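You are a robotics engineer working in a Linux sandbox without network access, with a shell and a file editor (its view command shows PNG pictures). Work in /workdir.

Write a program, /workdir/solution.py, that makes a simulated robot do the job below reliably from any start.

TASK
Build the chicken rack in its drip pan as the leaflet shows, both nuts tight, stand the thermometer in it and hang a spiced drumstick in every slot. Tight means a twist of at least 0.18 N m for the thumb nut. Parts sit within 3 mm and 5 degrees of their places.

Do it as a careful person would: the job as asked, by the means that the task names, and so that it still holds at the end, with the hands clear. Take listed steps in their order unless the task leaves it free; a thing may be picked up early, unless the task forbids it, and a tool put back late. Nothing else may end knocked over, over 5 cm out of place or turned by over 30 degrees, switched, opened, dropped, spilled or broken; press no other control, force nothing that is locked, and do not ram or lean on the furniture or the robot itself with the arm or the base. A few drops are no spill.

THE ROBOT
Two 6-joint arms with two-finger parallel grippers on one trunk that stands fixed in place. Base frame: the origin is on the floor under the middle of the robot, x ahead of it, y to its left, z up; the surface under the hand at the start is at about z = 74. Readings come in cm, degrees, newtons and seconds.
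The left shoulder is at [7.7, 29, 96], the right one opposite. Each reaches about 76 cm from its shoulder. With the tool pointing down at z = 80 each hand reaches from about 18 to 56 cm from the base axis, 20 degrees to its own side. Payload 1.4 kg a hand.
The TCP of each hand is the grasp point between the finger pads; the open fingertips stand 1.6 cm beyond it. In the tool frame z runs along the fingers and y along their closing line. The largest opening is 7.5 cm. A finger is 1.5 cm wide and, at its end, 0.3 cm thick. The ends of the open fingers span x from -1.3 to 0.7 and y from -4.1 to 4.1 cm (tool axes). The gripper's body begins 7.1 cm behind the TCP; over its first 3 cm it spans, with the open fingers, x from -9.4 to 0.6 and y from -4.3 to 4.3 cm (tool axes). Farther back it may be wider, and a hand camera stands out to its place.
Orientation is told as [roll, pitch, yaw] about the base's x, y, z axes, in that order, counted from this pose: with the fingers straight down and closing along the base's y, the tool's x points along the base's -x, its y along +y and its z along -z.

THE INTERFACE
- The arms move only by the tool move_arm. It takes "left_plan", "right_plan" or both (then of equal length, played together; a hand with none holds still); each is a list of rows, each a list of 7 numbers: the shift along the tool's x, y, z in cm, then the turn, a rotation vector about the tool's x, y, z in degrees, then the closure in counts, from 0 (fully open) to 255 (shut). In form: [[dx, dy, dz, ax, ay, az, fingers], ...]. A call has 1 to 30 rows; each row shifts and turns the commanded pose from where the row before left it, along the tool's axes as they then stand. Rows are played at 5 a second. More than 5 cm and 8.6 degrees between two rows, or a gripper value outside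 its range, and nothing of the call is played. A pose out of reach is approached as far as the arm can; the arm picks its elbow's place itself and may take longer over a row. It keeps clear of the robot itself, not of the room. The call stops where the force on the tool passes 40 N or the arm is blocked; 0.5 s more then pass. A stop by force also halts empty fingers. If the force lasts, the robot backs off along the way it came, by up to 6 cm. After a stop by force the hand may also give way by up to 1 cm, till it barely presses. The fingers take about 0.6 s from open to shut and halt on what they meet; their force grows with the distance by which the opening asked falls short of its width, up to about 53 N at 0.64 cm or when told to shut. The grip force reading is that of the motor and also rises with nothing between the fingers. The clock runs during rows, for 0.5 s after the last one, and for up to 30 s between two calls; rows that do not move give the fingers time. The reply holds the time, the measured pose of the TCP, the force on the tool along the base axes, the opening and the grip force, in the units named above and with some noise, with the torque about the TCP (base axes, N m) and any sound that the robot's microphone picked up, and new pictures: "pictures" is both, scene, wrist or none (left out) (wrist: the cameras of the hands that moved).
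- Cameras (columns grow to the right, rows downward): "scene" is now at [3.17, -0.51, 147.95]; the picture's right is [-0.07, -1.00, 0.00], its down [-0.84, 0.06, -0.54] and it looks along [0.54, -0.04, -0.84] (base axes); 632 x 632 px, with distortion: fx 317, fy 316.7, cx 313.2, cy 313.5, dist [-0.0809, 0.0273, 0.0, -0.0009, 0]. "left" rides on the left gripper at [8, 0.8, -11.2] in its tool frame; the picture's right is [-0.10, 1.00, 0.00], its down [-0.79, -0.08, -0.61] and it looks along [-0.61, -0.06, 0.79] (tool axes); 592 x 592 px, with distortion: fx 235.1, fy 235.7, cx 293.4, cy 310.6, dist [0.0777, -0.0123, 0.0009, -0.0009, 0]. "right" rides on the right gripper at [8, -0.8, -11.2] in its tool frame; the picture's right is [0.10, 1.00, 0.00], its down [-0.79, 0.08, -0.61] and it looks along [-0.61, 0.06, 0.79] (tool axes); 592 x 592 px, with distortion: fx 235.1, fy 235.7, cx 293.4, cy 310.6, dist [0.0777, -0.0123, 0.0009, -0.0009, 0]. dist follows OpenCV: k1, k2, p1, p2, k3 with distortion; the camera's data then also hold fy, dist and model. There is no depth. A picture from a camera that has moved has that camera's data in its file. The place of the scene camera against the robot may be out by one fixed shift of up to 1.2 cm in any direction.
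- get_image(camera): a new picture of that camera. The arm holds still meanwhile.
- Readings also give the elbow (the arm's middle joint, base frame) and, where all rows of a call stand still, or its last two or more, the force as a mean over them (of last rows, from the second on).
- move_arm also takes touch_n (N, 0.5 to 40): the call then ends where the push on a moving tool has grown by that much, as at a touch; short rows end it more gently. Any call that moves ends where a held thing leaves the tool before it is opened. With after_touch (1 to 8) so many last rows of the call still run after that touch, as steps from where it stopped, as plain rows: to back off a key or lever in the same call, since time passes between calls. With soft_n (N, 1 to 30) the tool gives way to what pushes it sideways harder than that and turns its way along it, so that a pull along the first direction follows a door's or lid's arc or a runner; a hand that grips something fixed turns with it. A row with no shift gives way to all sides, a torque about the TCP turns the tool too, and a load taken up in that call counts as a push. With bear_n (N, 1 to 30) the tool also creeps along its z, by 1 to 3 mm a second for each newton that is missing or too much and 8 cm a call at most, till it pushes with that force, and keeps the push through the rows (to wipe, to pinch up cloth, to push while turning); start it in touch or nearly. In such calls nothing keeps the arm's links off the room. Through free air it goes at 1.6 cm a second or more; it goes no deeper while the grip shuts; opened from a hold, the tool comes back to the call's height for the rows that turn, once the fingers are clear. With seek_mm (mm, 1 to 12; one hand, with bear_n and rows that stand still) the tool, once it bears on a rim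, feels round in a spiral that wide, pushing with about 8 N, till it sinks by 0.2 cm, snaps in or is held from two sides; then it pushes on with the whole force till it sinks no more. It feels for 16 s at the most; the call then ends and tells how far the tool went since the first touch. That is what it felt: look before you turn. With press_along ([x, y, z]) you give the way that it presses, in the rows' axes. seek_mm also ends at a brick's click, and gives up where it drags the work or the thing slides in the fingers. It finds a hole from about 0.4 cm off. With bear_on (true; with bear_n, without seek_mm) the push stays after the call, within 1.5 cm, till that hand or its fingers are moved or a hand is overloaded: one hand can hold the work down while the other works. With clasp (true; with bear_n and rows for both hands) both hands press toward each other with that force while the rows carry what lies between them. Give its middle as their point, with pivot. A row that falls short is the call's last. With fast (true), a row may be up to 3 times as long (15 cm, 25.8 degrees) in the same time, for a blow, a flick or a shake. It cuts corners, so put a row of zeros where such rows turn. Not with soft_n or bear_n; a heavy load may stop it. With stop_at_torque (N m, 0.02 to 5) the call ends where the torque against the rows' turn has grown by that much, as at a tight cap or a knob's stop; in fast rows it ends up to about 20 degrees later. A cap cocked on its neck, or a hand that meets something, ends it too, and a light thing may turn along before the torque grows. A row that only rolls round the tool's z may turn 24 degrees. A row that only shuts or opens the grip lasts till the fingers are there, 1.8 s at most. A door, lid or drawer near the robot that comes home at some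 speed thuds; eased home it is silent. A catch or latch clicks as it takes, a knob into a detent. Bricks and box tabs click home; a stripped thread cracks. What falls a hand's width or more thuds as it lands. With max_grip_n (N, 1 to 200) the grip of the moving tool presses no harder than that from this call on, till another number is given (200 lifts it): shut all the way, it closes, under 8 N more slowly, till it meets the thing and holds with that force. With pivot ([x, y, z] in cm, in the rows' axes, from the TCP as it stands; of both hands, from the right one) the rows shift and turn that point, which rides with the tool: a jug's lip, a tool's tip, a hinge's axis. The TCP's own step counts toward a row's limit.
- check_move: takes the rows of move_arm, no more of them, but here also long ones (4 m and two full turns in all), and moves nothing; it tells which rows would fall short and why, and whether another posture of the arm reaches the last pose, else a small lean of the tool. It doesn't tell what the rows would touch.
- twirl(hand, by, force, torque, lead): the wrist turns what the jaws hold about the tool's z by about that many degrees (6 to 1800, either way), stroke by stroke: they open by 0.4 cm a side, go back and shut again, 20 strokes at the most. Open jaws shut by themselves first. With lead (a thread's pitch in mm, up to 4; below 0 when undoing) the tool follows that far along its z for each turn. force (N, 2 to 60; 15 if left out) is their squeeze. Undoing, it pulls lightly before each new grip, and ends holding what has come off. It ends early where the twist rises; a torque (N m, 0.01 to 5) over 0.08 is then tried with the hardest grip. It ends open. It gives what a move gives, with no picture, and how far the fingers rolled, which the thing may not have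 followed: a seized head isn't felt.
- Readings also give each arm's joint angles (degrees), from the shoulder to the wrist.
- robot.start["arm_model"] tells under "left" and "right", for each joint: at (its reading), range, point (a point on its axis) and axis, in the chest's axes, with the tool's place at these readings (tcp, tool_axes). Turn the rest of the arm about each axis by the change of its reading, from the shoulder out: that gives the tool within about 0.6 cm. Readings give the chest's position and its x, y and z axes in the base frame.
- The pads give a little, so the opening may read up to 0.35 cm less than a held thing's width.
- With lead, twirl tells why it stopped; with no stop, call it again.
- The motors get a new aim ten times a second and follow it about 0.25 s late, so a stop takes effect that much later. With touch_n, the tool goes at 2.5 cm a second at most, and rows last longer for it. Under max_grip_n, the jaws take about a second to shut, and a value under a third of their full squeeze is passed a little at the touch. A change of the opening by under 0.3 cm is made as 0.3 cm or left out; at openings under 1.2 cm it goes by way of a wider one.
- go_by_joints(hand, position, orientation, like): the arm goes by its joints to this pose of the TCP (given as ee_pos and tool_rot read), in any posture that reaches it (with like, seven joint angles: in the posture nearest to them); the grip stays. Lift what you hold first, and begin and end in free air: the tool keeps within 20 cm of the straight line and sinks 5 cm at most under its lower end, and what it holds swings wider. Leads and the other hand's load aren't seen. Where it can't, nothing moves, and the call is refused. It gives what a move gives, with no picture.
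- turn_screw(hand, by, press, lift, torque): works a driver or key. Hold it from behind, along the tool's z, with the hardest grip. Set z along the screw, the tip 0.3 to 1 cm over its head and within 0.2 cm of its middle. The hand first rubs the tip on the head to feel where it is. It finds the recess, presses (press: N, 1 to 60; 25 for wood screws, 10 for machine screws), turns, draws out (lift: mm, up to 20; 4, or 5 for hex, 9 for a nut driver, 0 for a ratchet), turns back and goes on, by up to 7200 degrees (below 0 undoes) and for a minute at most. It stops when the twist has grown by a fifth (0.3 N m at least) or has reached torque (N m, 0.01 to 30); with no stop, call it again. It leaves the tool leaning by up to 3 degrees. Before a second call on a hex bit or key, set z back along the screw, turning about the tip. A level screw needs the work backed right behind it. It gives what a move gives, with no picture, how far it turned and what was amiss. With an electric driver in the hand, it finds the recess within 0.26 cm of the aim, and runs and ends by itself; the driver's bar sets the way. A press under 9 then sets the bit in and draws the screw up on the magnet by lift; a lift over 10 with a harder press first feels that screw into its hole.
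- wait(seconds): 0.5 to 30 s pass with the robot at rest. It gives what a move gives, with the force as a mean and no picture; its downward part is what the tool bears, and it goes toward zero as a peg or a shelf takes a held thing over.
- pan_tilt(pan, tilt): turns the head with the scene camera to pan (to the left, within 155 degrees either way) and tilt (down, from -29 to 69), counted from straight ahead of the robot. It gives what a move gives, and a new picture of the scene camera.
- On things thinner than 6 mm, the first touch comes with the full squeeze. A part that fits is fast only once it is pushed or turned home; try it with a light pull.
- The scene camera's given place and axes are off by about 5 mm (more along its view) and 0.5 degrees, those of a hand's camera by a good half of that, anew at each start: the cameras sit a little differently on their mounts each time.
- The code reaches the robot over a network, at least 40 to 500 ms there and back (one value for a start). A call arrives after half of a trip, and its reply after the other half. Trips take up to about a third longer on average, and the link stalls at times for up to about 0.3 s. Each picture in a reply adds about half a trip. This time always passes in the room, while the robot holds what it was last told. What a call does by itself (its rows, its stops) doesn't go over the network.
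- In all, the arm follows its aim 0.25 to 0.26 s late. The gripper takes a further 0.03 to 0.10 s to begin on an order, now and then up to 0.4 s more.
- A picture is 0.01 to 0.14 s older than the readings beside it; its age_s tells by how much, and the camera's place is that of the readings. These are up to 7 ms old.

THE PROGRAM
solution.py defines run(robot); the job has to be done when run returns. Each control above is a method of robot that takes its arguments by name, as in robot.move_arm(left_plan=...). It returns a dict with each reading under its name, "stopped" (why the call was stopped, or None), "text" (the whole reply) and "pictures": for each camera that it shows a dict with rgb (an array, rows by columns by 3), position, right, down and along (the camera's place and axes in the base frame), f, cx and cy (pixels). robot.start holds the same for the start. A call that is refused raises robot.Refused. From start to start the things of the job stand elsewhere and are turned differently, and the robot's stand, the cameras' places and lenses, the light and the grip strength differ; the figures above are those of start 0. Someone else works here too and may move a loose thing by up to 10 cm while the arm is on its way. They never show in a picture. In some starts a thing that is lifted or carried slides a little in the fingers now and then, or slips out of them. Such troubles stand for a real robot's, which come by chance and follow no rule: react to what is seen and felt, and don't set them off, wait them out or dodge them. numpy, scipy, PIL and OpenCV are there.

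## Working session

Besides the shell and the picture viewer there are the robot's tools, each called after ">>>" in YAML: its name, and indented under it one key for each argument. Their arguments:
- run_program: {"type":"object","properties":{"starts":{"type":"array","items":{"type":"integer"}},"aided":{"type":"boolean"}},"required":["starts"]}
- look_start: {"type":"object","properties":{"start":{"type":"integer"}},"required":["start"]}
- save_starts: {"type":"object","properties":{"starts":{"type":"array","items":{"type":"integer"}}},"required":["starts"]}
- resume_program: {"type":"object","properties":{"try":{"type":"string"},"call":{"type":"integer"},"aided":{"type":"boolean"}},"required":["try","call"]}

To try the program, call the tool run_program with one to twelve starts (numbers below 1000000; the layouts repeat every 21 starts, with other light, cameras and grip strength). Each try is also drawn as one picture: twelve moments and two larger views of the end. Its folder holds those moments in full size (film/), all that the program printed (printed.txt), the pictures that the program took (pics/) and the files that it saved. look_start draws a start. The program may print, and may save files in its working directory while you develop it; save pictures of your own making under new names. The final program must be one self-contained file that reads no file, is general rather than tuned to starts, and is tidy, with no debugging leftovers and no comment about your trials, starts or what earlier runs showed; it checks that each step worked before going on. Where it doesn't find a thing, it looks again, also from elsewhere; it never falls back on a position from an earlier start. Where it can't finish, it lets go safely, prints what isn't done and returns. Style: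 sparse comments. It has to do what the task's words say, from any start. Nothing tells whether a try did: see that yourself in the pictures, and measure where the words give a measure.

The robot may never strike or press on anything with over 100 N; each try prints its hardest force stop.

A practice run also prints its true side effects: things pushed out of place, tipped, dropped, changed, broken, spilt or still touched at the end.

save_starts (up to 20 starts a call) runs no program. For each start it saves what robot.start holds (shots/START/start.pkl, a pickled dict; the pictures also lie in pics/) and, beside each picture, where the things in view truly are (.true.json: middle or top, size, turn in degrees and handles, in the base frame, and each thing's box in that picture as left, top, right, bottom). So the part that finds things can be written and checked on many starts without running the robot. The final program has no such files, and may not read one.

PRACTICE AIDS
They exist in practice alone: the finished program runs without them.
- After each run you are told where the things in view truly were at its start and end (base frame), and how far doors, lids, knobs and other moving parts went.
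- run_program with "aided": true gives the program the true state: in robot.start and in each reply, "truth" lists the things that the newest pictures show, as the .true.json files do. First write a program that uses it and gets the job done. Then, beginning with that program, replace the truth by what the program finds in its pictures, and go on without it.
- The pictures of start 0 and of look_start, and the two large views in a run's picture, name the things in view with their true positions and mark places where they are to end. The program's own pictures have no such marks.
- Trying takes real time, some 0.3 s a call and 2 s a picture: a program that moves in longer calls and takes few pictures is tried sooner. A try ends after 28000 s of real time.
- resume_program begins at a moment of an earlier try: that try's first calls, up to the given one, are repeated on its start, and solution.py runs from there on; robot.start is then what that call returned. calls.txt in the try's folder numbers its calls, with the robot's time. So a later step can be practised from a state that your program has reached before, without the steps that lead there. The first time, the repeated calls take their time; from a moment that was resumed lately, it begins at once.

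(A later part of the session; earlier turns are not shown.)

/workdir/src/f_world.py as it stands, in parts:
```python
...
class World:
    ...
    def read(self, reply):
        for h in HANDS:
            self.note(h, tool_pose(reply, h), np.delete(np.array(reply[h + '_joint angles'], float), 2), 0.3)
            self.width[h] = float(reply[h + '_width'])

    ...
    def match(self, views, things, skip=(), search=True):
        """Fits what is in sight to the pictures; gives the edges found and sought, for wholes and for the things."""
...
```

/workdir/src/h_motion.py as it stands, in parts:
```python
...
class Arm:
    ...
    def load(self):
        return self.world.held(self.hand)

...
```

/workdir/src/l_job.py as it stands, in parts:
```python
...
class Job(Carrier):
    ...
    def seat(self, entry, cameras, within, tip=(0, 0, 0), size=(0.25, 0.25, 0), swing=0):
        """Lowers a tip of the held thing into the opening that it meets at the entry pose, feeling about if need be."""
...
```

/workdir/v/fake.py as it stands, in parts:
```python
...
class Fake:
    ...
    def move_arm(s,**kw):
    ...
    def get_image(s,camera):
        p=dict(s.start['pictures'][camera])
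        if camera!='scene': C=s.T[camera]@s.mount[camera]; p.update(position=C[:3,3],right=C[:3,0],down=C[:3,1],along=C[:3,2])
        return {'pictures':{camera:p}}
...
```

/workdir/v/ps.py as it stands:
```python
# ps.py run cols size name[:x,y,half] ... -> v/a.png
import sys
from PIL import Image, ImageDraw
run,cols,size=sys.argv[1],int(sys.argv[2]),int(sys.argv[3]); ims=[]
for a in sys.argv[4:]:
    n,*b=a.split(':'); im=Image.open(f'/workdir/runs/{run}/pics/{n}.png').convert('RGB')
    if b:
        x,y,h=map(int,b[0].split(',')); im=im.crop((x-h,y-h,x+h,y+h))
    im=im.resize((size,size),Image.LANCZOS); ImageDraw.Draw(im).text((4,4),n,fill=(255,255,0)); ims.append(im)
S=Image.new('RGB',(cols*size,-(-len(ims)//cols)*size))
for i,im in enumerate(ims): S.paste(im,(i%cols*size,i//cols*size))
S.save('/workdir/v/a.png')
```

View /workdir/v/a.png

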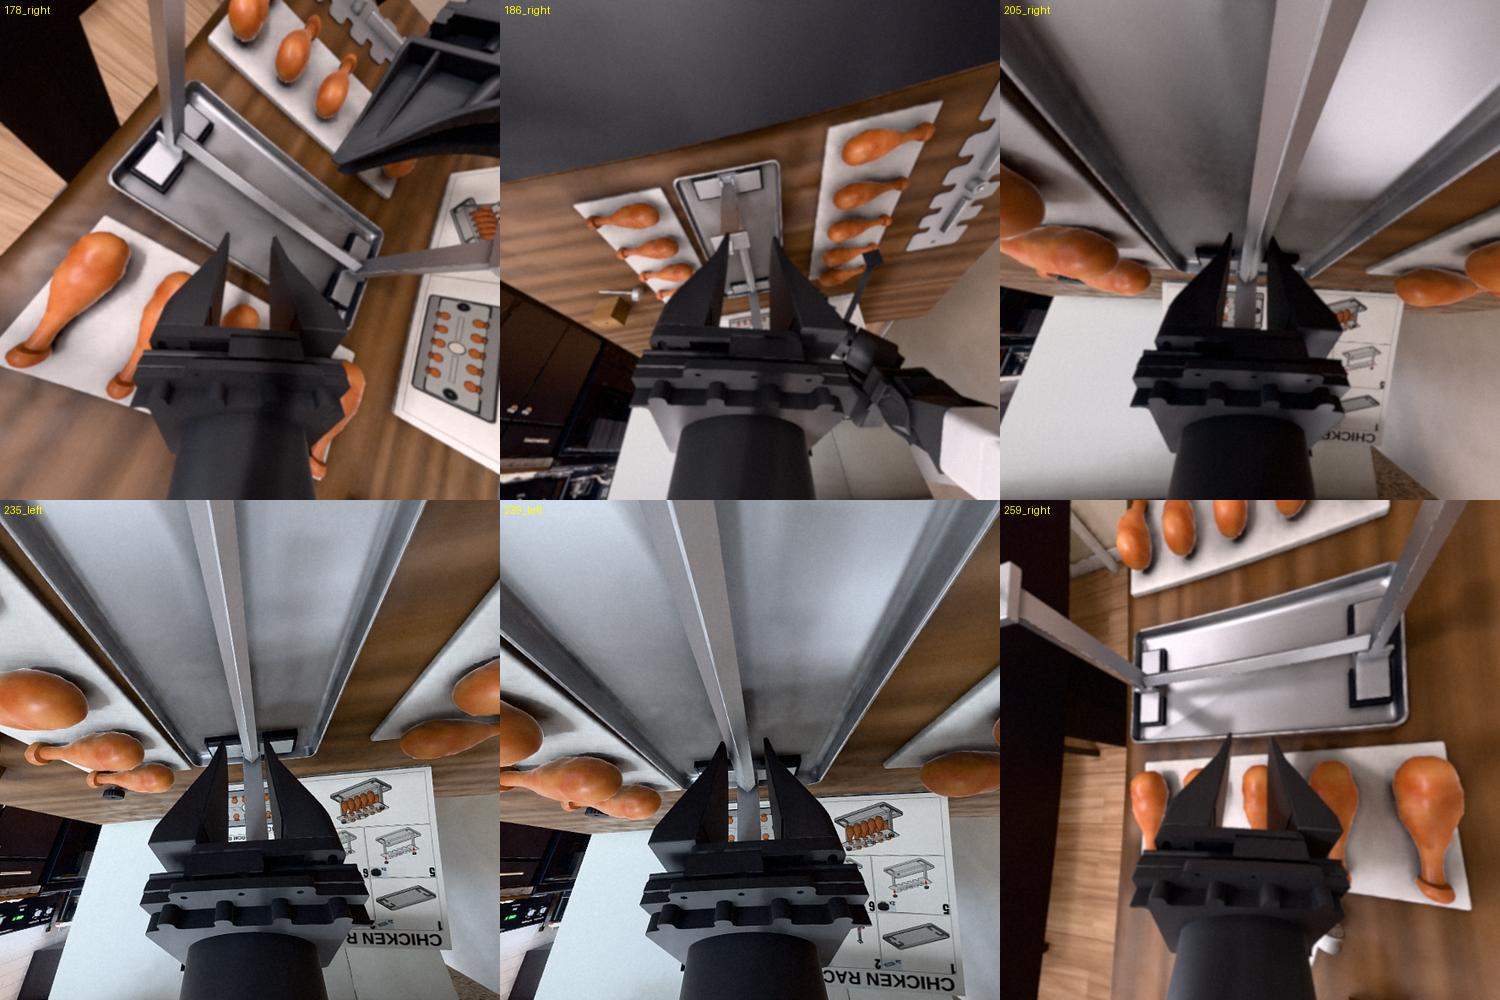

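```bash
cd /workdir && cp solution.py old/final40.py
cat > solution.py <<'E'
import numpy as np
def run(robot):
    s = robot.start
    print({k: s[k] for k in ('time', 'left_ee_pos', 'left_tool_rot', 'left_width', 'left_force', 'left_grasp_force', 'stopped') if k in s})
    robot.get_image(camera='left')
    r = robot.get_image(camera='right')
    for t in r.get('truth', []):
        if 'brace' in t['name'] or 'pan' in t['name']: print({k: v for k, v in t.items() if k in ('name', 'centre', 'yaw', 'tilt', 'size')})
E
sed -n 100,150p runs/040_start170/calls.txt | tr '\n' ';'
```

```text
100 187.8 s move_arm;101 190.2 s move_arm;102 190.3 s get_image;103 193.7 s move_arm;104 197.7 s move_arm;105 201.2 s move_arm;106 204.6 s move_arm;107 204.7 s get_image;108 204.8 s get_image;109 206.9 s move_arm;110 208.7 s move_arm;111 210.6 s move_arm;112 212.4 s move_arm;113 212.5 s get_image;114 212.6 s get_image;115 214.9 s move_arm;116 215.0 s get_image;117 215.2 s get_image;118 217.2 s move_arm;119 217.3 s get_image;120 217.4 s get_image;121 219.6 s move_arm;122 221.4 s move_arm;123 221.5 s get_image;124 221.7 s get_image;125 224.3 s move_arm;126 225.9 s move_arm;127 226.0 s get_image;128 226.2 s get_image;129 228.2 s move_arm;130 230.3 s move_arm;131 233.2 s move_arm;132 236.0 s move_arm;133 239.0 s move_arm;134 242.2 s move_arm;135 244.6 s move_arm;136 245.4 s move_arm;137 246.4 s move_arm;138 249.0 s move_arm;139 254.3 s move_arm;140 259.5 s move_arm;141 261.3 s move_arm;142 265.3 s move_arm;143 267.3 s move_arm;144 267.4 s get_image;145 267.5 s get_image;146 271.1 s move_arm;147 271.2 s get_image;148 275.7 s move_arm;149 275.8 s get_image;150 281.1 s move_arm;
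```

>>> resume_program:
  try: "040_start174"
  call: 135
  aided: true

```text
start 174: the program ran to its end; ended at 243 s after 2 calls; force stops 0; side effects: cr brace is still touched; picture: runs/041_start174/film.png
truly, at the start (base frame, cm): drip pan middle [43.4, -1.7, 75.0], turned -82.0 degrees; rack upright middle [33.7, -42.7, 82.2], turned -86.0 degrees; rack upright middle [41.5, -38.2, 82.2], turned -68.0 degrees; cross brace middle [50.2, 43.3, 74.6], turned 97.0 degrees; slotted rail middle [44.9, 33.7, 75.0], turned -86.0 degrees; oven thermometer middle [57.1, -52.3, 75.8], turned -41.0 degrees; spiced drumstick middle [31.2, 17.5, 76.5], turned -179.0 degrees; spiced drumstick middle [38.2, 17.6, 76.5], turned -179.0 degrees; spiced drumstick middle [45.2, 17.7, 76.5], turned -179.0 degrees; spiced drumstick middle [52.2, 17.8, 76.5], turned -179.0 degrees; spiced drumstick middle [59.2, 17.9, 76.5], turned -179.0 degrees; spiced drumstick middle [31.8, -22.0, 76.5], turned 1.0 degrees; spiced drumstick middle [38.8, -21.9, 76.5], turned 1.0 degrees; spiced drumstick middle [45.8, -21.7, 76.5], turned 1.0 degrees; spiced drumstick middle [52.8, -21.6, 76.5], turned 1.0 degrees; spiced drumstick middle [59.8, -21.4, 76.5], turned 1.0 degrees
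truly, at the end (base frame, cm): drip pan middle [43.4, -1.7, 75.0], turned -82.0 degrees; rack upright middle [30.0, -3.4, 82.6], turned 98.0 degrees; rack upright middle [56.7, 0.1, 82.6], turned -82.0 degrees; cross brace middle [43.2, -1.4, 77.4], turned 97.0 degrees; slotted rail middle [44.9, 33.7, 75.0], turned -86.0 degrees; oven thermometer middle [57.1, -52.3, 75.8], turned -41.0 degrees; spiced drumstick middle [31.2, 17.5, 76.5], turned -179.0 degrees; spiced drumstick middle [38.2, 17.6, 76.5], turned -179.0 degrees; spiced drumstick middle [45.2, 17.7, 76.5], turned -179.0 degrees; spiced drumstick middle [52.2, 17.8, 76.5], turned -179.0 degrees; spiced drumstick middle [59.2, 17.9, 76.5], turned -179.0 degrees; spiced drumstick middle [31.8, -22.0, 76.5], turned 1.0 degrees; spiced drumstick middle [38.8, -21.9, 76.5], turned 1.0 degrees; spiced drumstick middle [45.8, -21.7, 76.5], turned 1.0 degrees; spiced drumstick middle [52.8, -21.6, 76.5], turned 1.0 degrees; spiced drumstick middle [59.8, -21.4, 76.5], turned 1.0 degrees
{'time': 242.7, 'left_ee_pos': [48.95, -0.36, 78.54], 'left_tool_rot': [1.9, -23.1, 6.8], 'left_width': 1.12, 'left_force': [-2.2, 2.2, -0.1], 'left_grasp_force': 53.4, 'stopped': None}
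{'name': 'drip pan', 'centre': [43.4, -1.7, 75.0], 'size': [16.0, 32.0, 2.0], 'yaw': -82.0, 'tilt': 0}
{'name': 'cross brace', 'centre': [43.2, -1.4, 77.4], 'size': [1.2, 25.7, 1.2], 'yaw': 97.0, 'tilt': 1}
```

>>> resume_program:
  try: "040_start174"
  call: 137
  aided: true

```text
start 174: the program ran to its end; ended at 246 s after 2 calls; force stops 0; side effects: cr brace is still touched; picture: runs/042_start174/film.png
truly, at the start (base frame, cm): drip pan middle [43.4, -1.7, 75.0], turned -82.0 degrees; rack upright middle [33.7, -42.7, 82.2], turned -86.0 degrees; rack upright middle [41.5, -38.2, 82.2], turned -68.0 degrees; cross brace middle [50.2, 43.3, 74.6], turned 97.0 degrees; slotted rail middle [44.9, 33.7, 75.0], turned -86.0 degrees; oven thermometer middle [57.1, -52.3, 75.8], turned -41.0 degrees; spiced drumstick middle [31.2, 17.5, 76.5], turned -179.0 degrees; spiced drumstick middle [38.2, 17.6, 76.5], turned -179.0 degrees; spiced drumstick middle [45.2, 17.7, 76.5], turned -179.0 degrees; spiced drumstick middle [52.2, 17.8, 76.5], turned -179.0 degrees; spiced drumstick middle [59.2, 17.9, 76.5], turned -179.0 degrees; spiced drumstick middle [31.8, -22.0, 76.5], turned 1.0 degrees; spiced drumstick middle [38.8, -21.9, 76.5], turned 1.0 degrees; spiced drumstick middle [45.8, -21.7, 76.5], turned 1.0 degrees; spiced drumstick middle [52.8, -21.6, 76.5], turned 1.0 degrees; spiced drumstick middle [59.8, -21.4, 76.5], turned 1.0 degrees
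truly, at the end (base frame, cm): drip pan middle [43.4, -1.7, 75.0], turned -82.0 degrees; rack upright middle [30.0, -3.4, 82.6], turned 98.0 degrees; rack upright middle [56.7, 0.2, 82.6], turned -82.0 degrees; cross brace middle [43.3, -1.6, 76.9], turned 98.0 degrees; slotted rail middle [44.9, 33.7, 75.0], turned -86.0 degrees; oven thermometer middle [57.1, -52.3, 75.8], turned -41.0 degrees; spiced drumstick middle [31.2, 17.5, 76.5], turned -179.0 degrees; spiced drumstick middle [38.2, 17.6, 76.5], turned -179.0 degrees; spiced drumstick middle [45.2, 17.7, 76.5], turned -179.0 degrees; spiced drumstick middle [52.2, 17.8, 76.5], turned -179.0 degrees; spiced drumstick middle [59.2, 17.9, 76.5], turned -179.0 degrees; spiced drumstick middle [31.8, -22.0, 76.5], turned 1.0 degrees; spiced drumstick middle [38.8, -21.9, 76.5], turned 1.0 degrees; spiced drumstick middle [45.8, -21.7, 76.5], turned 1.0 degrees; spiced drumstick middle [52.8, -21.6, 76.5], turned 1.0 degrees; spiced drumstick middle [59.8, -21.4, 76.5], turned 1.0 degrees
{'time': 246.0, 'left_ee_pos': [49.05, -0.47, 78.21], 'left_tool_rot': [1.4, -23.4, 7.0], 'left_width': 1.62, 'left_force': [-1.2, 0.9, 3.4], 'left_grasp_force': 13.9, 'stopped': None}
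{'name': 'drip pan', 'centre': [43.4, -1.7, 75.0], 'size': [16.0, 32.0, 2.0], 'yaw': -82.0, 'tilt': 0}
{'name': 'cross brace', 'centre': [43.3, -1.6, 76.9], 'size': [1.2, 25.7, 1.2], 'yaw': 98.0, 'tilt': 52}
```

>>> resume_program:
  try: "040_start170"
  call: 129
  aided: true

```text
start 170: the program ran to its end; ended at 229 s after 2 calls; force stops 0; side effects: cr brace is still touched; picture: runs/043_start170/film.png
truly, at the start (base frame, cm): drip pan middle [38.6, -5.4, 75.0], turned -92.0 degrees; rack upright middle [27.5, -38.2, 82.2], turned -77.0 degrees; rack upright middle [36.4, -46.1, 82.2], turned -78.0 degrees; cross brace middle [34.5, 45.5, 74.6], turned 106.0 degrees; slotted rail middle [39.2, 32.8, 75.0], turned -89.0 degrees; oven thermometer middle [44.4, -35.5, 75.8], turned 157.0 degrees; spiced drumstick middle [24.1, 17.1, 76.5], turned 178.0 degrees; spiced drumstick middle [31.1, 16.9, 76.5], turned 178.0 degrees; spiced drumstick middle [38.1, 16.7, 76.5], turned 178.0 degrees; spiced drumstick middle [45.1, 16.5, 76.5], turned 178.0 degrees; spiced drumstick middle [52.1, 16.2, 76.5], turned 178.0 degrees; spiced drumstick middle [26.5, -22.7, 76.5], turned 0.0 degrees; spiced drumstick middle [33.5, -22.7, 76.5], turned 0.0 degrees; spiced drumstick middle [40.5, -22.7, 76.5], turned 0.0 degrees; spiced drumstick middle [47.5, -22.7, 76.5], turned 0.0 degrees; spiced drumstick middle [54.5, -22.7, 76.5], turned 0.0 degrees
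truly, at the end (base frame, cm): drip pan middle [38.6, -5.5, 75.0], turned -92.0 degrees; rack upright middle [25.1, -5.1, 82.6], turned -92.0 degrees; rack upright middle [52.0, -5.9, 82.6], turned -92.0 degrees; cross brace middle [38.5, -5.4, 77.3], turned 88.0 degrees; slotted rail middle [35.4, 35.3, 75.0], turned -89.0 degrees; spiced drumstick middle [24.1, 17.1, 76.5], turned 178.0 degrees; spiced drumstick middle [31.1, 16.9, 76.5], turned 178.0 degrees; spiced drumstick middle [38.1, 16.7, 76.5], turned 178.0 degrees; spiced drumstick middle [45.1, 16.5, 76.5], turned 178.0 degrees; spiced drumstick middle [52.1, 16.2, 76.5], turned 178.0 degrees; spiced drumstick middle [26.5, -22.7, 76.5], turned 0.0 degrees; spiced drumstick middle [33.5, -22.7, 76.5], turned 0.0 degrees; spiced drumstick middle [40.5, -22.7, 76.5], turned 0.0 degrees; spiced drumstick middle [47.5, -22.7, 76.5], turned 0.0 degrees; spiced drumstick middle [54.5, -22.7, 76.5], turned 0.0 degrees; thumb nut middle [62.8, -31.5, 74.9], turned 92.0 degrees
{'time': 228.2, 'left_ee_pos': [43.75, -6.56, 78.87], 'left_tool_rot': [-1.6, -28.4, -0.7], 'left_width': 1.11, 'left_force': [-1.0, 1.4, 4.1], 'left_grasp_force': 59.0, 'stopped': None}
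{'name': 'drip pan', 'centre': [38.6, -5.5, 75.0], 'size': [16.0, 32.0, 2.0], 'yaw': -92.0, 'tilt': 0}
{'name': 'cross brace', 'centre': [38.5, -5.4, 77.3], 'size': [1.2, 25.7, 1.2], 'yaw': 88.0, 'tilt': 0}
```

```bash
cd /workdir
cat > v/br.py <<'E'
# brace seating in aided dev logs: estimate at 'seen' against the truth
import pickle,sys,glob,re,numpy as np
np.set_printoptions(precision=2,suppress=True)
for d in sorted(sum([glob.glob('/workdir/runs/'+a) for a in sys.argv[1:]],[])):
    try: L=pickle.load(open(d+'/log.pkl','rb')); T=open(d+'/dbg.txt').read().split('\n')
    except Exception: continue
    on=False; out=[]
    def truth(n):
        for k in range(n,max(n-3,0),-1):
            b=[t for t in L[k][2].get('truth') or [] if 'brace' in t['name']]; p=[t for t in L[k][2].get('truth') or [] if 'pan' in t['name']]
            if b and p:
                b,p=b[0],p[0]; y=np.radians(p['yaw']+90); y=(y+np.pi/2)%np.pi-np.pi/2
                return 'y%.2f z%.1f yaw%d t%d'%((np.array(b['centre'])-p['centre'])[:2]@[-np.sin(y),np.cos(y)],b['centre'][2]-76.2,(b['yaw']-p['yaw']+90)%180-90,b['tilt'])
    for l in T:
        if 'STEP' in l: on='the brace' in l
        if on and re.match(r'\s*\d+\s+(seen|left)',l):
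            n=int(l.split()[0]); w=l.split()[1]
            out.append('%s %s %s'%(w,re.sub(r'\s+',' ',l.split('[')[1])[:17] if w=='seen' else '',truth(n)))
            if w=='seen':
                out.append('w '+' '.join('%.2f/%d'%(r[h+'_width'],r[h+'_grasp_force']) for _,kw,r in L[n+1:n+4] for h in('left','right') if h+'_plan' in kw))
    print(d.split('/')[-1][:3],d.split('start')[-1],' | '.join(out))
E
v/py v/br.py '039*' '037*' '036*'
```

```text
036 100 seen -0. 0.05 -0.28 -0 y0.01 z1.4 yaw0 t2 | w 1.12/55 1.52/0 1.52/0 | left  y-0.09 z0.0 yaw0 t0
036 101 seen  0.02 0.21 0.46 1 y0.00 z1.3 yaw-1 t1 | w 1.10/55 | seen  0. 0.1 -0.75 0.4 y0.00 z0.9 yaw0 t3 | w 1.10/56 1.49/0 1.49/0 | left  y-0.10 z0.0 yaw0 t0
036 102 seen  0.06 -0. -0.53 - y-0.10 z1.0 yaw0 t2 | w 1.12/53 1.52/0 1.52/0 | left  y-0.00 z0.0 yaw0 t0
036 103 seen  0.23 0.13 -1.02  y0.10 z0.9 yaw0 t3 | w 1.12/54 1.52/0 1.52/0 | left  y-0.09 z0.0 yaw0 t0
036 84 seen  0.13 0.13 -0.64  y0.11 z1.0 yaw1 t2 | w 1.13/53 1.54/0 1.54/0 | left  y-0.09 z0.0 yaw0 t0
036 85 seen -0.02 0.03 -0.74  y0.10 z0.8 yaw0 t2 | w 1.09/60 1.49/0 1.49/0 | left  y0.00 z0.0 yaw0 t0
036 88 seen  0.12 0.12 -0.34  y0.18 z1.4 yaw0 t1 | w 1.11/58 1.49/2 1.45/0 | left  y-0.12 z0.0 yaw-10 t90
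036 91 seen -0.07 0.02 -0.45  y0.00 z1.2 yaw0 t2 | w 1.13/50 1.54/0 1.54/0 | left  y-0.10 z0.0 yaw0 t0
036 92 seen -0.04 -0.08 -0.64 y0.00 z1.0 yaw0 t2 | w 1.13/53 1.53/0 1.53/0 | left  y-0.10 z0.0 yaw0 t0
036 95 seen -0.1 0.02 -0.7 0. y0.10 z0.9 yaw0 t2 | w 1.12/51 1.50/0 1.54/0 | left  y-0.10 z0.0 yaw0 t0
036 97 seen  0.17 0.07 -0.7 0 y0.10 z1.0 yaw0 t2 | w 1.11/50 1.50/0 1.50/0 | left  y-0.10 z0.0 yaw0 t0
036 99 seen -0.12 0.07 -0.16  y0.00 z1.1 yaw0 t1 | w 1.12/59 | seen -0.07 -0.01 -0.43 y0.00 z1.0 yaw0 t1 | w 1.12/59 1.52/0 1.52/0 | left  y-0.10 z0.0 yaw0 t0
037 105 seen  0.09 0.03 -0.6 0 y0.00 z1.0 yaw0 t178 | w 1.13/53 1.52/0 1.52/0 | left  y-0.11 z0.0 yaw0 t180
037 106 seen -0.06 -0.01 -0.49 y-0.10 z1.0 yaw0 t2 | w 1.12/60 1.52/0 1.52/0 | left  y-0.10 z0.0 yaw0 t0
037 107 seen -0.08 0.11 -0.29  y-0.00 z1.2 yaw0 t0 | w 1.12/59 1.52/0 1.52/0 | left  y-0.10 z0.0 yaw0 t0
037 108 seen  0.09 -0.05 -0.55 y-0.09 z1.0 yaw-1 t2 | w 1.10/55 1.50/0 1.50/0 | left  y0.01 z0.0 yaw0 t0
037 109 seen  0. -0.03 -0.47 0 y0.00 z1.1 yaw-1 t2 | w 1.12/58 1.53/0 1.53/0 | left  y-0.10 z0.0 yaw0 t0
037 110 seen  0.02 0.06 -0.73  y0.10 z1.0 yaw0 t3 | w 1.12/55 1.53/0 1.53/0 | left  y-0.10 z0.0 yaw0 t0
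037 111 seen -0.07 -0.01 -0.67 y0.01 z1.1 yaw0 t2 | w 1.11/53 1.43/0 1.43/0 | left  y0.01 z0.0 yaw-1 t0
037 114 seen  0. 0.04 0.05 -0. y-0.00 z1.4 yaw0 t2 | w 1.12/59 | seen  0.05 -0.01 -0.45 y-0.00 z1.4 yaw0 t2 | w 1.12/59 1.52/0 1.52/0 | left  y-0.10 z0.0 yaw0 t0
037 115 seen  0.02 -0.06 -0.59 y0.01 z0.9 yaw0 t1 | w 1.10/59 1.52/0 1.52/0 | left  y-0.10 z0.0 yaw0 t0
037 116 seen  0.04 0.03 -0.54  y0.10 z1.2 yaw0 t2 | w 1.12/50 1.51/0 1.51/0 | left  y-0.10 z0.0 yaw0 t0
037 119 seen -0.05 -0.08 -0.85 y-0.10 z0.9 yaw0 t2 | w 1.12/53 1.52/0 1.52/0 | left  y-0.10 z0.0 yaw0 t0
037 125 seen  0.11 0.01 -0.74  y0.00 z0.9 yaw1 t1 | w 1.12/50 1.52/0 1.52/0 | left  y-0.10 z0.0 yaw0 t0
039 147 seen -0.08 0.14 -0.02  y0.09 z1.4 yaw0 t2 | w 1.12/53 | seen  0.11 0.13 -0.55  y0.20 z0.9 yaw0 t2 | w 1.12/52 1.52/0 1.52/0 | left  y0.00 z0.0 yaw0 t0
039 149 seen -0.11 0.2 -0.17 0 y0.20 z1.3 yaw0 t1 | w 1.11/58 | seen  0.06 -0.05 -0.47 y-0.10 z1.2 yaw0 t1 | w 1.11/59 1.53/0 1.53/0 | left  y-0.10 z0.0 yaw0 t0
039 150 seen  0.14 -0.15 -0.34 y-0.20 z1.3 yaw-1 t2 | w 1.11/56 1.51/0 1.51/0 | left  y-0.01 z0.0 yaw0 t0
039 151 seen -0.09 0.31 -0.02  y0.41 z1.3 yaw-1 t1 | w 1.12/58 | seen -0.01 -0. -0.55 0 y0.02 z1.1 yaw-1 t3 | w 1.12/59 1.51/0 1.51/0 | left  y0.00 z0.0 yaw0 t0
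039 152 seen -0.09 0.14 -0.13  y0.20 z1.1 yaw0 t1 | w 1.12/54 | seen -0.09 0.08 -0.74  y0.10 z0.8 yaw0 t2 | w 1.12/55 1.53/0 1.53/0 | left  y-0.10 z0.0 yaw0 t0
039 153 seen  0.08 0.1 -0.16 0 y0.10 z1.4 yaw-1 t1 | w 1.12/53 | seen -0.09 0.1 -0.15 0 y0.11 z1.4 yaw-1 t1 | w 1.12/53 | seen -0.09 0.05 -0.05  y0.01 z1.3 yaw-1 t1 | w 1.12/53 | seen -0.11 0.13 -0.16  y0.23 z1.3 yaw0 t1 | w 1.12/53 | seen -0.04 0.07 -0.68  y0.01 z1.0 yaw-1 t3 | w 1.12/53 1.52/0 1.52/0 | left  y0.01 z0.0 yaw-1 t0
039 156 seen -0.04 0.17 -0.09  y0.20 z1.4 yaw0 t1 | w 1.12/58 | seen -0.03 -0.07 -0.77 y-0.10 z0.7 yaw-1 t2 | w 1.12/58 1.53/0 1.53/0 | left  y-0.10 z0.0 yaw0 t0
039 157 seen -0.03 0. -0.31 0. y0.20 z1.0 yaw1 t1 | w 1.11/59 1.53/0 1.53/0 | left  y-0.11 z0.0 yaw0 t0
039 158 seen  0.01 -0.01 -0.85 y-0.10 z1.1 yaw-1 t3 | w 1.12/51 1.51/0 1.53/0 | left  y-0.10 z0.0 yaw0 t0
039 161 seen -0.02 0.06 -0.57  y0.10 z1.1 yaw-1 t1 | w 1.14/53 1.54/0 1.54/0 | left  y-0.10 z0.0 yaw-1 t0
039 163 seen -0.06 -0.03 -0.36 y-0.10 z1.1 yaw-1 t0 | w 1.12/56 1.53/0 1.53/0 | left  y-0.09 z0.0 yaw0 t0
039 167 seen -0. 0.14 0.01 0.5 y0.10 z1.4 yaw0 t2 | w 1.12/49 | seen  0.03 0.05 -0.62  y-0.00 z1.1 yaw0 t3 | w 1.12/49 1.53/0 1.53/0 | left  y-0.10 z0.0 yaw1 t0
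```

```bash
cd /workdir
cat > v/br2.py <<'E'
import pickle,sys,glob,re,numpy as np
for d in sorted(sum([glob.glob('/workdir/runs/'+a) for a in sys.argv[1:]],[])):
    try: L=pickle.load(open(d+'/log.pkl','rb')); T=open(d+'/dbg.txt').read().split('\n')
    except Exception: continue
    on=False; n=None
    for l in T:
        if 'STEP' in l: on='the brace' in l
        if on and re.match(r'\s*\d+\s+(seen)',l): n=int(l.split()[0])
    out=[]
    for k in range(n+1,n+11):
        _,kw,r=L[k]; h='left' if 'left_plan' in kw else 'right'
        if h+'_plan' in kw: out.append('%dr c%d %.1fs w%.2f z%.2f%s'%(len(kw[h+'_plan']),kw[h+'_plan'][0][6],r['time']-L[k-1][2]['time'],r[h+'_width'],r[h+'_ee_pos'][2]-L[n][2][h+'_ee_pos'][2],'!' if r['stopped'] else ''))
    print(d.split('start')[-1],' | '.join(out[:3]+out[-2:]))
E
v/py v/br2.py '039*' '036_start88' '037_start107'; v/lg 039_start153 120 200 200 | head -70
```

```text
 120 in [-0.04 0.01 0.07 -0.05 -0.23 -0.08] [-1.7 2.3 -0.7]
 122 see lr 0.06 0.04 | pa 0.88 0.01/0.0 | br 0.88 0.01/0.1 [-0.04 -0.05 0.06]
 125 see lr 0.11 0.03 | pa 0.83 0.01/0.0 | br 0.76 0.02/0.1 [-0.02 -0.07 0.06]
 125 over [-0.06 -0.11 0.12 -0.29 0.26 0.23]
 128 settle [-0.06 -0.11 0.12] [-0.02 -0.14 0.11] [0.04 -0.1 0.06] [0.02 0.01 0.07]
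 129 down [-0.06 0.12 -0.09 -0.03 -0.1 -0.24] [0.9 0.8 1.4] [0. 0. 1.]
 130 stir [0.14 0.09 -0.55 0.48 -0.25 0.09] [-2.3 2.3 -0.6]
 132 see lr 0.06 0.06 | pa 0.90 0.00/0.0 | br 0.93 0.14/1.0 [0.03 -0.01 -0.07]
 132 seen [0.08 0.1 -0.16 0.35 0.78 0.01]
 135 see lr 0.07 0.04 | pa 0.88 0.01/0.0 | br 0.77 0.05/0.4 [-0.06 0.01 0.06]
 135 over [0. -0.14 0.02 0.2 0.31 0.09]
 137 down [0.01 0.04 -0.39 0.05 -0.1 -0.13] [1.3 -1.1 2.1] [0. 0. 1.]
 139 see lr 0.10 0.04 | pa 0.89 0.01/0.0 | br 0.82 0.10/0.8 [-0.04 -0.06 -0.06]
 139 seen [-0.09 0.1 -0.15 0.02 0.79 -0.19]
 142 see lr 0.06 0.04 | pa 0.87 0.00/0.0 | br 0.79 0.05/0.5 [-0.05 -0.02 -0.04]
 142 over [-0.09 0.05 0.14 0.1 0.39 0.1]
 143 down [0.01 0.05 -0.29 0.24 0.02 0.03] [-0.9 0.5 1.8] [0. 0. 1.]
 144 down [0.03 0. -0.42 -0.01 -0.08 -0.05] [1.9 0.6 1.7] [0. 0. 1.]
 146 see lr 0.12 0.05 | pa 0.88 0.01/0.0 | br 0.81 0.12/1.2 [-0.04 -0. 0.02]
 146 seen [-0.09 0.05 -0.05 -0.1 1.28 -0.18]
 149 see lr 0.06 0.05 | pa 0.88 0.01/0.0 | br 0.97 0.05/0.5 [0.03 0.03 -0.03]
 149 over [-0.02 0.08 -0. 0.1 0.59 -0.1]
 151 down [-0. 0.04 -0.45 -0.1 0.01 0.23] [1.7 0.7 1.2] [0. 0. 1.]
 153 see lr 0.16 0.06 | pa 0.89 0.01/0.0 | br 0.61 0.12/1.0 [0.03 -0.03 -0.07]
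 153 seen [-0.11 0.13 -0.16 -0.16 1.18 0.23]
 156 see lr 0.08 0.06 | pa 0.90 0.01/0.0 | br 0.93 0.04/0.4 [-0.04 0.01 -0.05]
 156 over [-0.09 0.19 -0.12 0.65 0.21 -0.22]
 158 settle [-0.09 0.19 -0.12] [-0.02 0.08 -0.08] [0.01 -0.07 -0.07]
 160 see lr 0.07 0.05 | pa 0.87 0.01/0.0 | br 0.87 0.01/0.2 [-0.01 -0.01 -0.03]
 160 over [-0.04 -0.05 -0.08 0.42 0.27 0.36]
 161 down [0.05 0.08 -0.66 0.1 -0.3 -0.33] [0.7 -0.2 0.2] [0. 0. 1.]
 163 see lr 0.13 0.04 | pa 0.88 0.00/0.0 | br 0.61 0.00/0.1 [0.01 -0.04 -0.01]
 163 seen [-0.04 0.07 -0.68 0.05 -0.07 -0.41]
 178 choose [0.94 0.49 0.38 0.44 0.41 0.66 0.51 0.51 0.39 0.57 0.57 0.37 0.43 0.51 0.39 0.52]
 178 left [0.01 -0.06 -0.03] [0. -0.05 -0.01]
 178 STEP the rail 320.5 327.5
 178 PLAN rail 0s left w 0.8 2.4 at [42. 34. 76.] q [-6. 30. 124. 3. 89. -2.] to [40. -2. 92.] q [45. 40. 67. 59. 108. 50.] cost 0.8 0.6 1.8
 182 see l 0.09 | ra 0.95 0.01/0.0 [-0.1 -0. 0.04]
 184 see l 0.13 | ra 0.85 0.01/0.0 [-0.11 0. 0.04]
 186 see l 0.02 | ra 0.87 0.01/0.0 [-0.1 -0.01 0.05]
 187 jaws (0, 200) 0.97 53.2
 189 see l 0.24 | ra 0.85 0.01/0.1 [-0.07 -0.03 -0.03]
 195 see lr 0.05 0.15 | pa 0.87 0.01/0.0 | ra 0.86 0.01/0.1 [0.05 0.01 0.06]
 198 see lr 0.06 0.06 | pa 0.87 0.01/0.0 | ra 0.85 0.01/0.0 [0.04 -0.02 0.08]
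 198 over [-0.05 -0.01 -0.08 0.03 -0.23 0.26]
 200 settle [-0.05 -0.01 -0.08] [0.01 0.06 -0.11] [0.02 0.05 -0.1]Traceback (most recent call last):
  File "/workdir/v/br2.py", line 12, in <module>
    if h+'_plan' in kw: out.append('%dr c%d %.1fs w%.2f z%.2f%s'%(len(kw[h+'_plan']),kw[h+'_plan'][0][6],r['time']-L[k-1][2]['time'],r[h+'_width'],r[h+'_ee_pos'][2]-L[n][2][h+'_ee_pos'][2],'!' if r['stopped'] else ''))
                                                                                                                   ~~~~~~~~~^^^^^^^^
KeyError: 'time'
```

```bash
cd /workdir && sed -i "s/r\['time'\]-L\[k-1\]\[2\]\['time'\]/r['time']-[x[2]['time'] for x in L[k-4:k] if 'time' in x[2]][-1]/; s/r\[h+'_ee_pos'\]\[2\]-L\[n\]\[2\]\[h+'_ee_pos'\]\[2\]/r[h+'_ee_pos'][2]/" v/br2.py && v/py v/br2.py '039*' '036_start88' '037_start107' 2>&1 | cut -c1-220
```

```text
88 6r c255 2.7s w1.11 z79.41 | 1r c205 1.3s w1.49 z79.35 | 12r c205 3.1s w1.45 z78.21 | 1r c175 1.0s w2.35 z78.54 | 10r c175 2.7s w2.35 z83.09
107 6r c255 2.3s w1.12 z78.80 | 1r c204 1.4s w1.52 z78.47 | 10r c204 2.6s w1.52 z78.52 | 1r c173 1.0s w2.41 z78.29 | 10r c173 2.6s w2.41 z82.73
147 6r c255 3.4s w1.12 z78.86 | 1r c204 1.4s w1.52 z78.56 | 8r c204 2.2s w1.52 z78.58 | 1r c173 1.3s w2.42 z78.50 | 10r c173 2.6s w2.42 z83.21
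149 6r c255 2.9s w1.11 z78.27 | 1r c205 1.1s w1.53 z78.27 | 8r c205 2.4s w1.53 z78.34 | 1r c172 1.1s w2.43 z78.20 | 10r c172 2.8s w2.43 z82.61
150 6r c255 3.6s w1.11 z78.22 | 1r c205 1.5s w1.51 z78.20 | 9r c205 2.7s w1.51 z78.41 | 1r c173 1.4s w2.43 z78.99 | 10r c173 2.9s w2.43 z83.23
151 6r c255 2.2s w1.12 z79.14 | 1r c204 1.3s w1.51 z79.13 | 11r c204 2.8s w1.51 z78.78 | 1r c173 1.0s w2.42 z78.72 | 10r c173 2.5s w2.42 z82.99
152 6r c255 3.2s w1.12 z78.46 | 1r c204 1.6s w1.53 z78.34 | 8r c204 2.4s w1.53 z78.63 | 1r c172 1.2s w2.41 z78.52 | 10r c172 2.9s w2.41 z83.42
153 6r c255 3.6s w1.12 z77.96 | 1r c204 1.4s w1.52 z77.85 | 10r c204 2.8s w1.52 z77.68 | 1r c173 1.1s w2.42 z77.57 | 10r c173 2.7s w2.42 z82.04
156 6r c255 2.8s w1.12 z78.51 | 1r c204 1.3s w1.53 z78.05 | 9r c204 2.4s w1.53 z78.23 | 1r c172 1.0s w2.41 z78.24 | 10r c172 2.6s w2.41 z82.80
157 6r c255 3.4s w1.11 z78.36 | 1r c205 1.4s w1.53 z77.95 | 7r c205 2.1s w1.53 z78.13 | 1r c172 1.0s w2.43 z78.08 | 10r c172 2.7s w2.43 z82.80
158 6r c255 3.7s w1.12 z78.32 | 1r c204 1.5s w1.51 z78.26 | 11r c204 3.0s w1.53 z78.01 | 1r c173 1.2s w2.42 z77.85 | 10r c173 2.8s w2.42 z82.27
161 6r c255 3.8s w1.14 z78.06 | 1r c204 1.5s w1.54 z77.90 | 9r c204 2.6s w1.54 z77.81 | 1r c172 1.2s w2.43 z77.54 | 10r c172 2.8s w2.43 z82.01
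163 6r c255 3.1s w1.12 z78.29 | 1r c204 1.3s w1.53 z77.75 | 9r c204 2.4s w1.53 z77.98 | 1r c172 1.0s w2.41 z77.80 | 10r c172 2.6s w2.41 z82.23
167 6r c255 2.2s w1.12 z78.33 | 1r c204 1.3s w1.53 z78.14 | 9r c204 2.4s w1.53 z78.38 | 1r c172 1.0s w2.43 z78.11 | 10r c172 2.5s w2.43 z82.49
```

```bash
cd /workdir && cat > solution.py <<'E'
import numpy as np
def run(robot):
    def show(r): print({k: r[k] for k in ('time', 'left_ee_pos', 'left_width', 'left_force', 'left_grasp_force', 'stopped') if k in r})
    def truth():
        for t in robot.get_image(camera='left').get('truth', []):
            if 'brace' in t['name']: print(t['centre'], t['yaw'], t['tilt'])
    show(robot.start); truth()
    show(robot.move_arm(left_plan=[[0, 0, 0, 0, 0, 0, 255]], max_grip_n=10)); truth()
    show(robot.move_arm(left_plan=[[0, 0, 0, 0, 0, 0, 255]], max_grip_n=3)); truth()
    show(robot.move_arm(left_plan=[[0, 0, 0, 0, 0, 0, 255]], max_grip_n=1)); truth()
    show(robot.wait(seconds=1)); truth()
    show(robot.move_arm(left_plan=[[0.01, 0, 0, 0, 0, 0, 204]], max_grip_n=200))
    for _ in range(3): show(robot.wait(seconds=0.5))
    truth()
E
```

```text
(no output)
```

>>> resume_program:
  try: "040_start174"
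  call: 136
  aided: true

```text
start 174: the program ran to its end; ended at 256 s after 14 calls; force stops 0; side effects: cr brace is still touched; picture: runs/044_start174/film.png
truly, at the start (base frame, cm): drip pan middle [43.4, -1.7, 75.0], turned -82.0 degrees; rack upright middle [33.7, -42.7, 82.2], turned -86.0 degrees; rack upright middle [41.5, -38.2, 82.2], turned -68.0 degrees; cross brace middle [50.2, 43.3, 74.6], turned 97.0 degrees; slotted rail middle [44.9, 33.7, 75.0], turned -86.0 degrees; oven thermometer middle [57.1, -52.3, 75.8], turned -41.0 degrees; spiced drumstick middle [31.2, 17.5, 76.5], turned -179.0 degrees; spiced drumstick middle [38.2, 17.6, 76.5], turned -179.0 degrees; spiced drumstick middle [45.2, 17.7, 76.5], turned -179.0 degrees; spiced drumstick middle [52.2, 17.8, 76.5], turned -179.0 degrees; spiced drumstick middle [59.2, 17.9, 76.5], turned -179.0 degrees; spiced drumstick middle [31.8, -22.0, 76.5], turned 1.0 degrees; spiced drumstick middle [38.8, -21.9, 76.5], turned 1.0 degrees; spiced drumstick middle [45.8, -21.7, 76.5], turned 1.0 degrees; spiced drumstick middle [52.8, -21.6, 76.5], turned 1.0 degrees; spiced drumstick middle [59.8, -21.4, 76.5], turned 1.0 degrees
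truly, at the end (base frame, cm): drip pan middle [43.4, -1.7, 75.0], turned -82.0 degrees; rack upright middle [30.1, -3.4, 82.6], turned 98.0 degrees; rack upright middle [56.7, 0.1, 82.6], turned -82.0 degrees; cross brace middle [43.3, -1.5, 77.2], turned 97.0 degrees; slotted rail middle [44.9, 33.7, 75.0], turned -86.0 degrees; oven thermometer middle [57.1, -52.3, 75.8], turned -41.0 degrees; spiced drumstick middle [31.2, 17.5, 76.5], turned -179.0 degrees; spiced drumstick middle [38.2, 17.6, 76.5], turned -179.0 degrees; spiced drumstick middle [45.2, 17.7, 76.5], turned -179.0 degrees; spiced drumstick middle [52.2, 17.8, 76.5], turned -179.0 degrees; spiced drumstick middle [59.2, 17.9, 76.5], turned -179.0 degrees; spiced drumstick middle [31.8, -22.0, 76.5], turned 1.0 degrees; spiced drumstick middle [38.8, -21.9, 76.5], turned 1.0 degrees; spiced drumstick middle [45.8, -21.7, 76.5], turned 1.0 degrees; spiced drumstick middle [52.8, -21.6, 76.5], turned 1.0 degrees; spiced drumstick middle [59.8, -21.4, 76.5], turned 1.0 degrees
{'time': 244.7, 'left_ee_pos': [48.94, -0.36, 78.34], 'left_width': 1.12, 'left_force': [0.0, 0.5, 4.7], 'left_grasp_force': 52.9, 'stopped': None}
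[43.2, -1.4, 77.3] 97.0 0
{'time': 246.1, 'left_ee_pos': [48.96, -0.35, 78.33], 'left_width': 1.18, 'left_force': [-1.6, 1.6, 4.1], 'left_grasp_force': 13.5, 'stopped': None}
[43.3, -1.4, 77.3] 97.0 0
{'time': 247.6, 'left_ee_pos': [48.97, -0.36, 78.33], 'left_width': 1.18, 'left_force': [-1.4, 1.1, 3.5], 'left_grasp_force': 6.6, 'stopped': None}
[43.3, -1.4, 77.3] 97.0 0
{'time': 249.1, 'left_ee_pos': [48.99, -0.33, 78.33], 'left_width': 1.18, 'left_force': [-0.7, 0.7, 4.1], 'left_grasp_force': 5.0, 'stopped': None}
[43.3, -1.4, 77.3] 97.0 0
{'time': 250.8, 'left_ee_pos': [48.99, -0.34, 78.32], 'left_width': 1.18, 'left_force': [-0.8, 0.5, 4.1], 'left_grasp_force': 5.1, 'stopped': None}
[43.3, -1.4, 77.3] 97.0 0
{'time': 252.2, 'left_ee_pos': [49.03, -0.4, 78.22], 'left_width': 1.51, 'left_force': [-0.1, 0.0, 1.3], 'left_grasp_force': 0.7, 'stopped': None}
{'time': 253.3, 'left_ee_pos': [49.04, -0.41, 78.2], 'left_width': 1.51, 'left_force': [-0.6, 0.2, 0.7], 'left_grasp_force': 0.8, 'stopped': None}
{'time': 254.4, 'left_ee_pos': [49.05, -0.42, 78.19], 'left_width': 1.51, 'left_force': [0.1, 1.0, 2.4], 'left_grasp_force': 1.1, 'stopped': None}
{'time': 255.5, 'left_ee_pos': [49.05, -0.43, 78.18], 'left_width': 1.51, 'left_force': [0.0, -0.6, 1.6], 'left_grasp_force': 1.7, 'stopped': None}
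[43.3, -1.5, 77.2] 97.0 19
```

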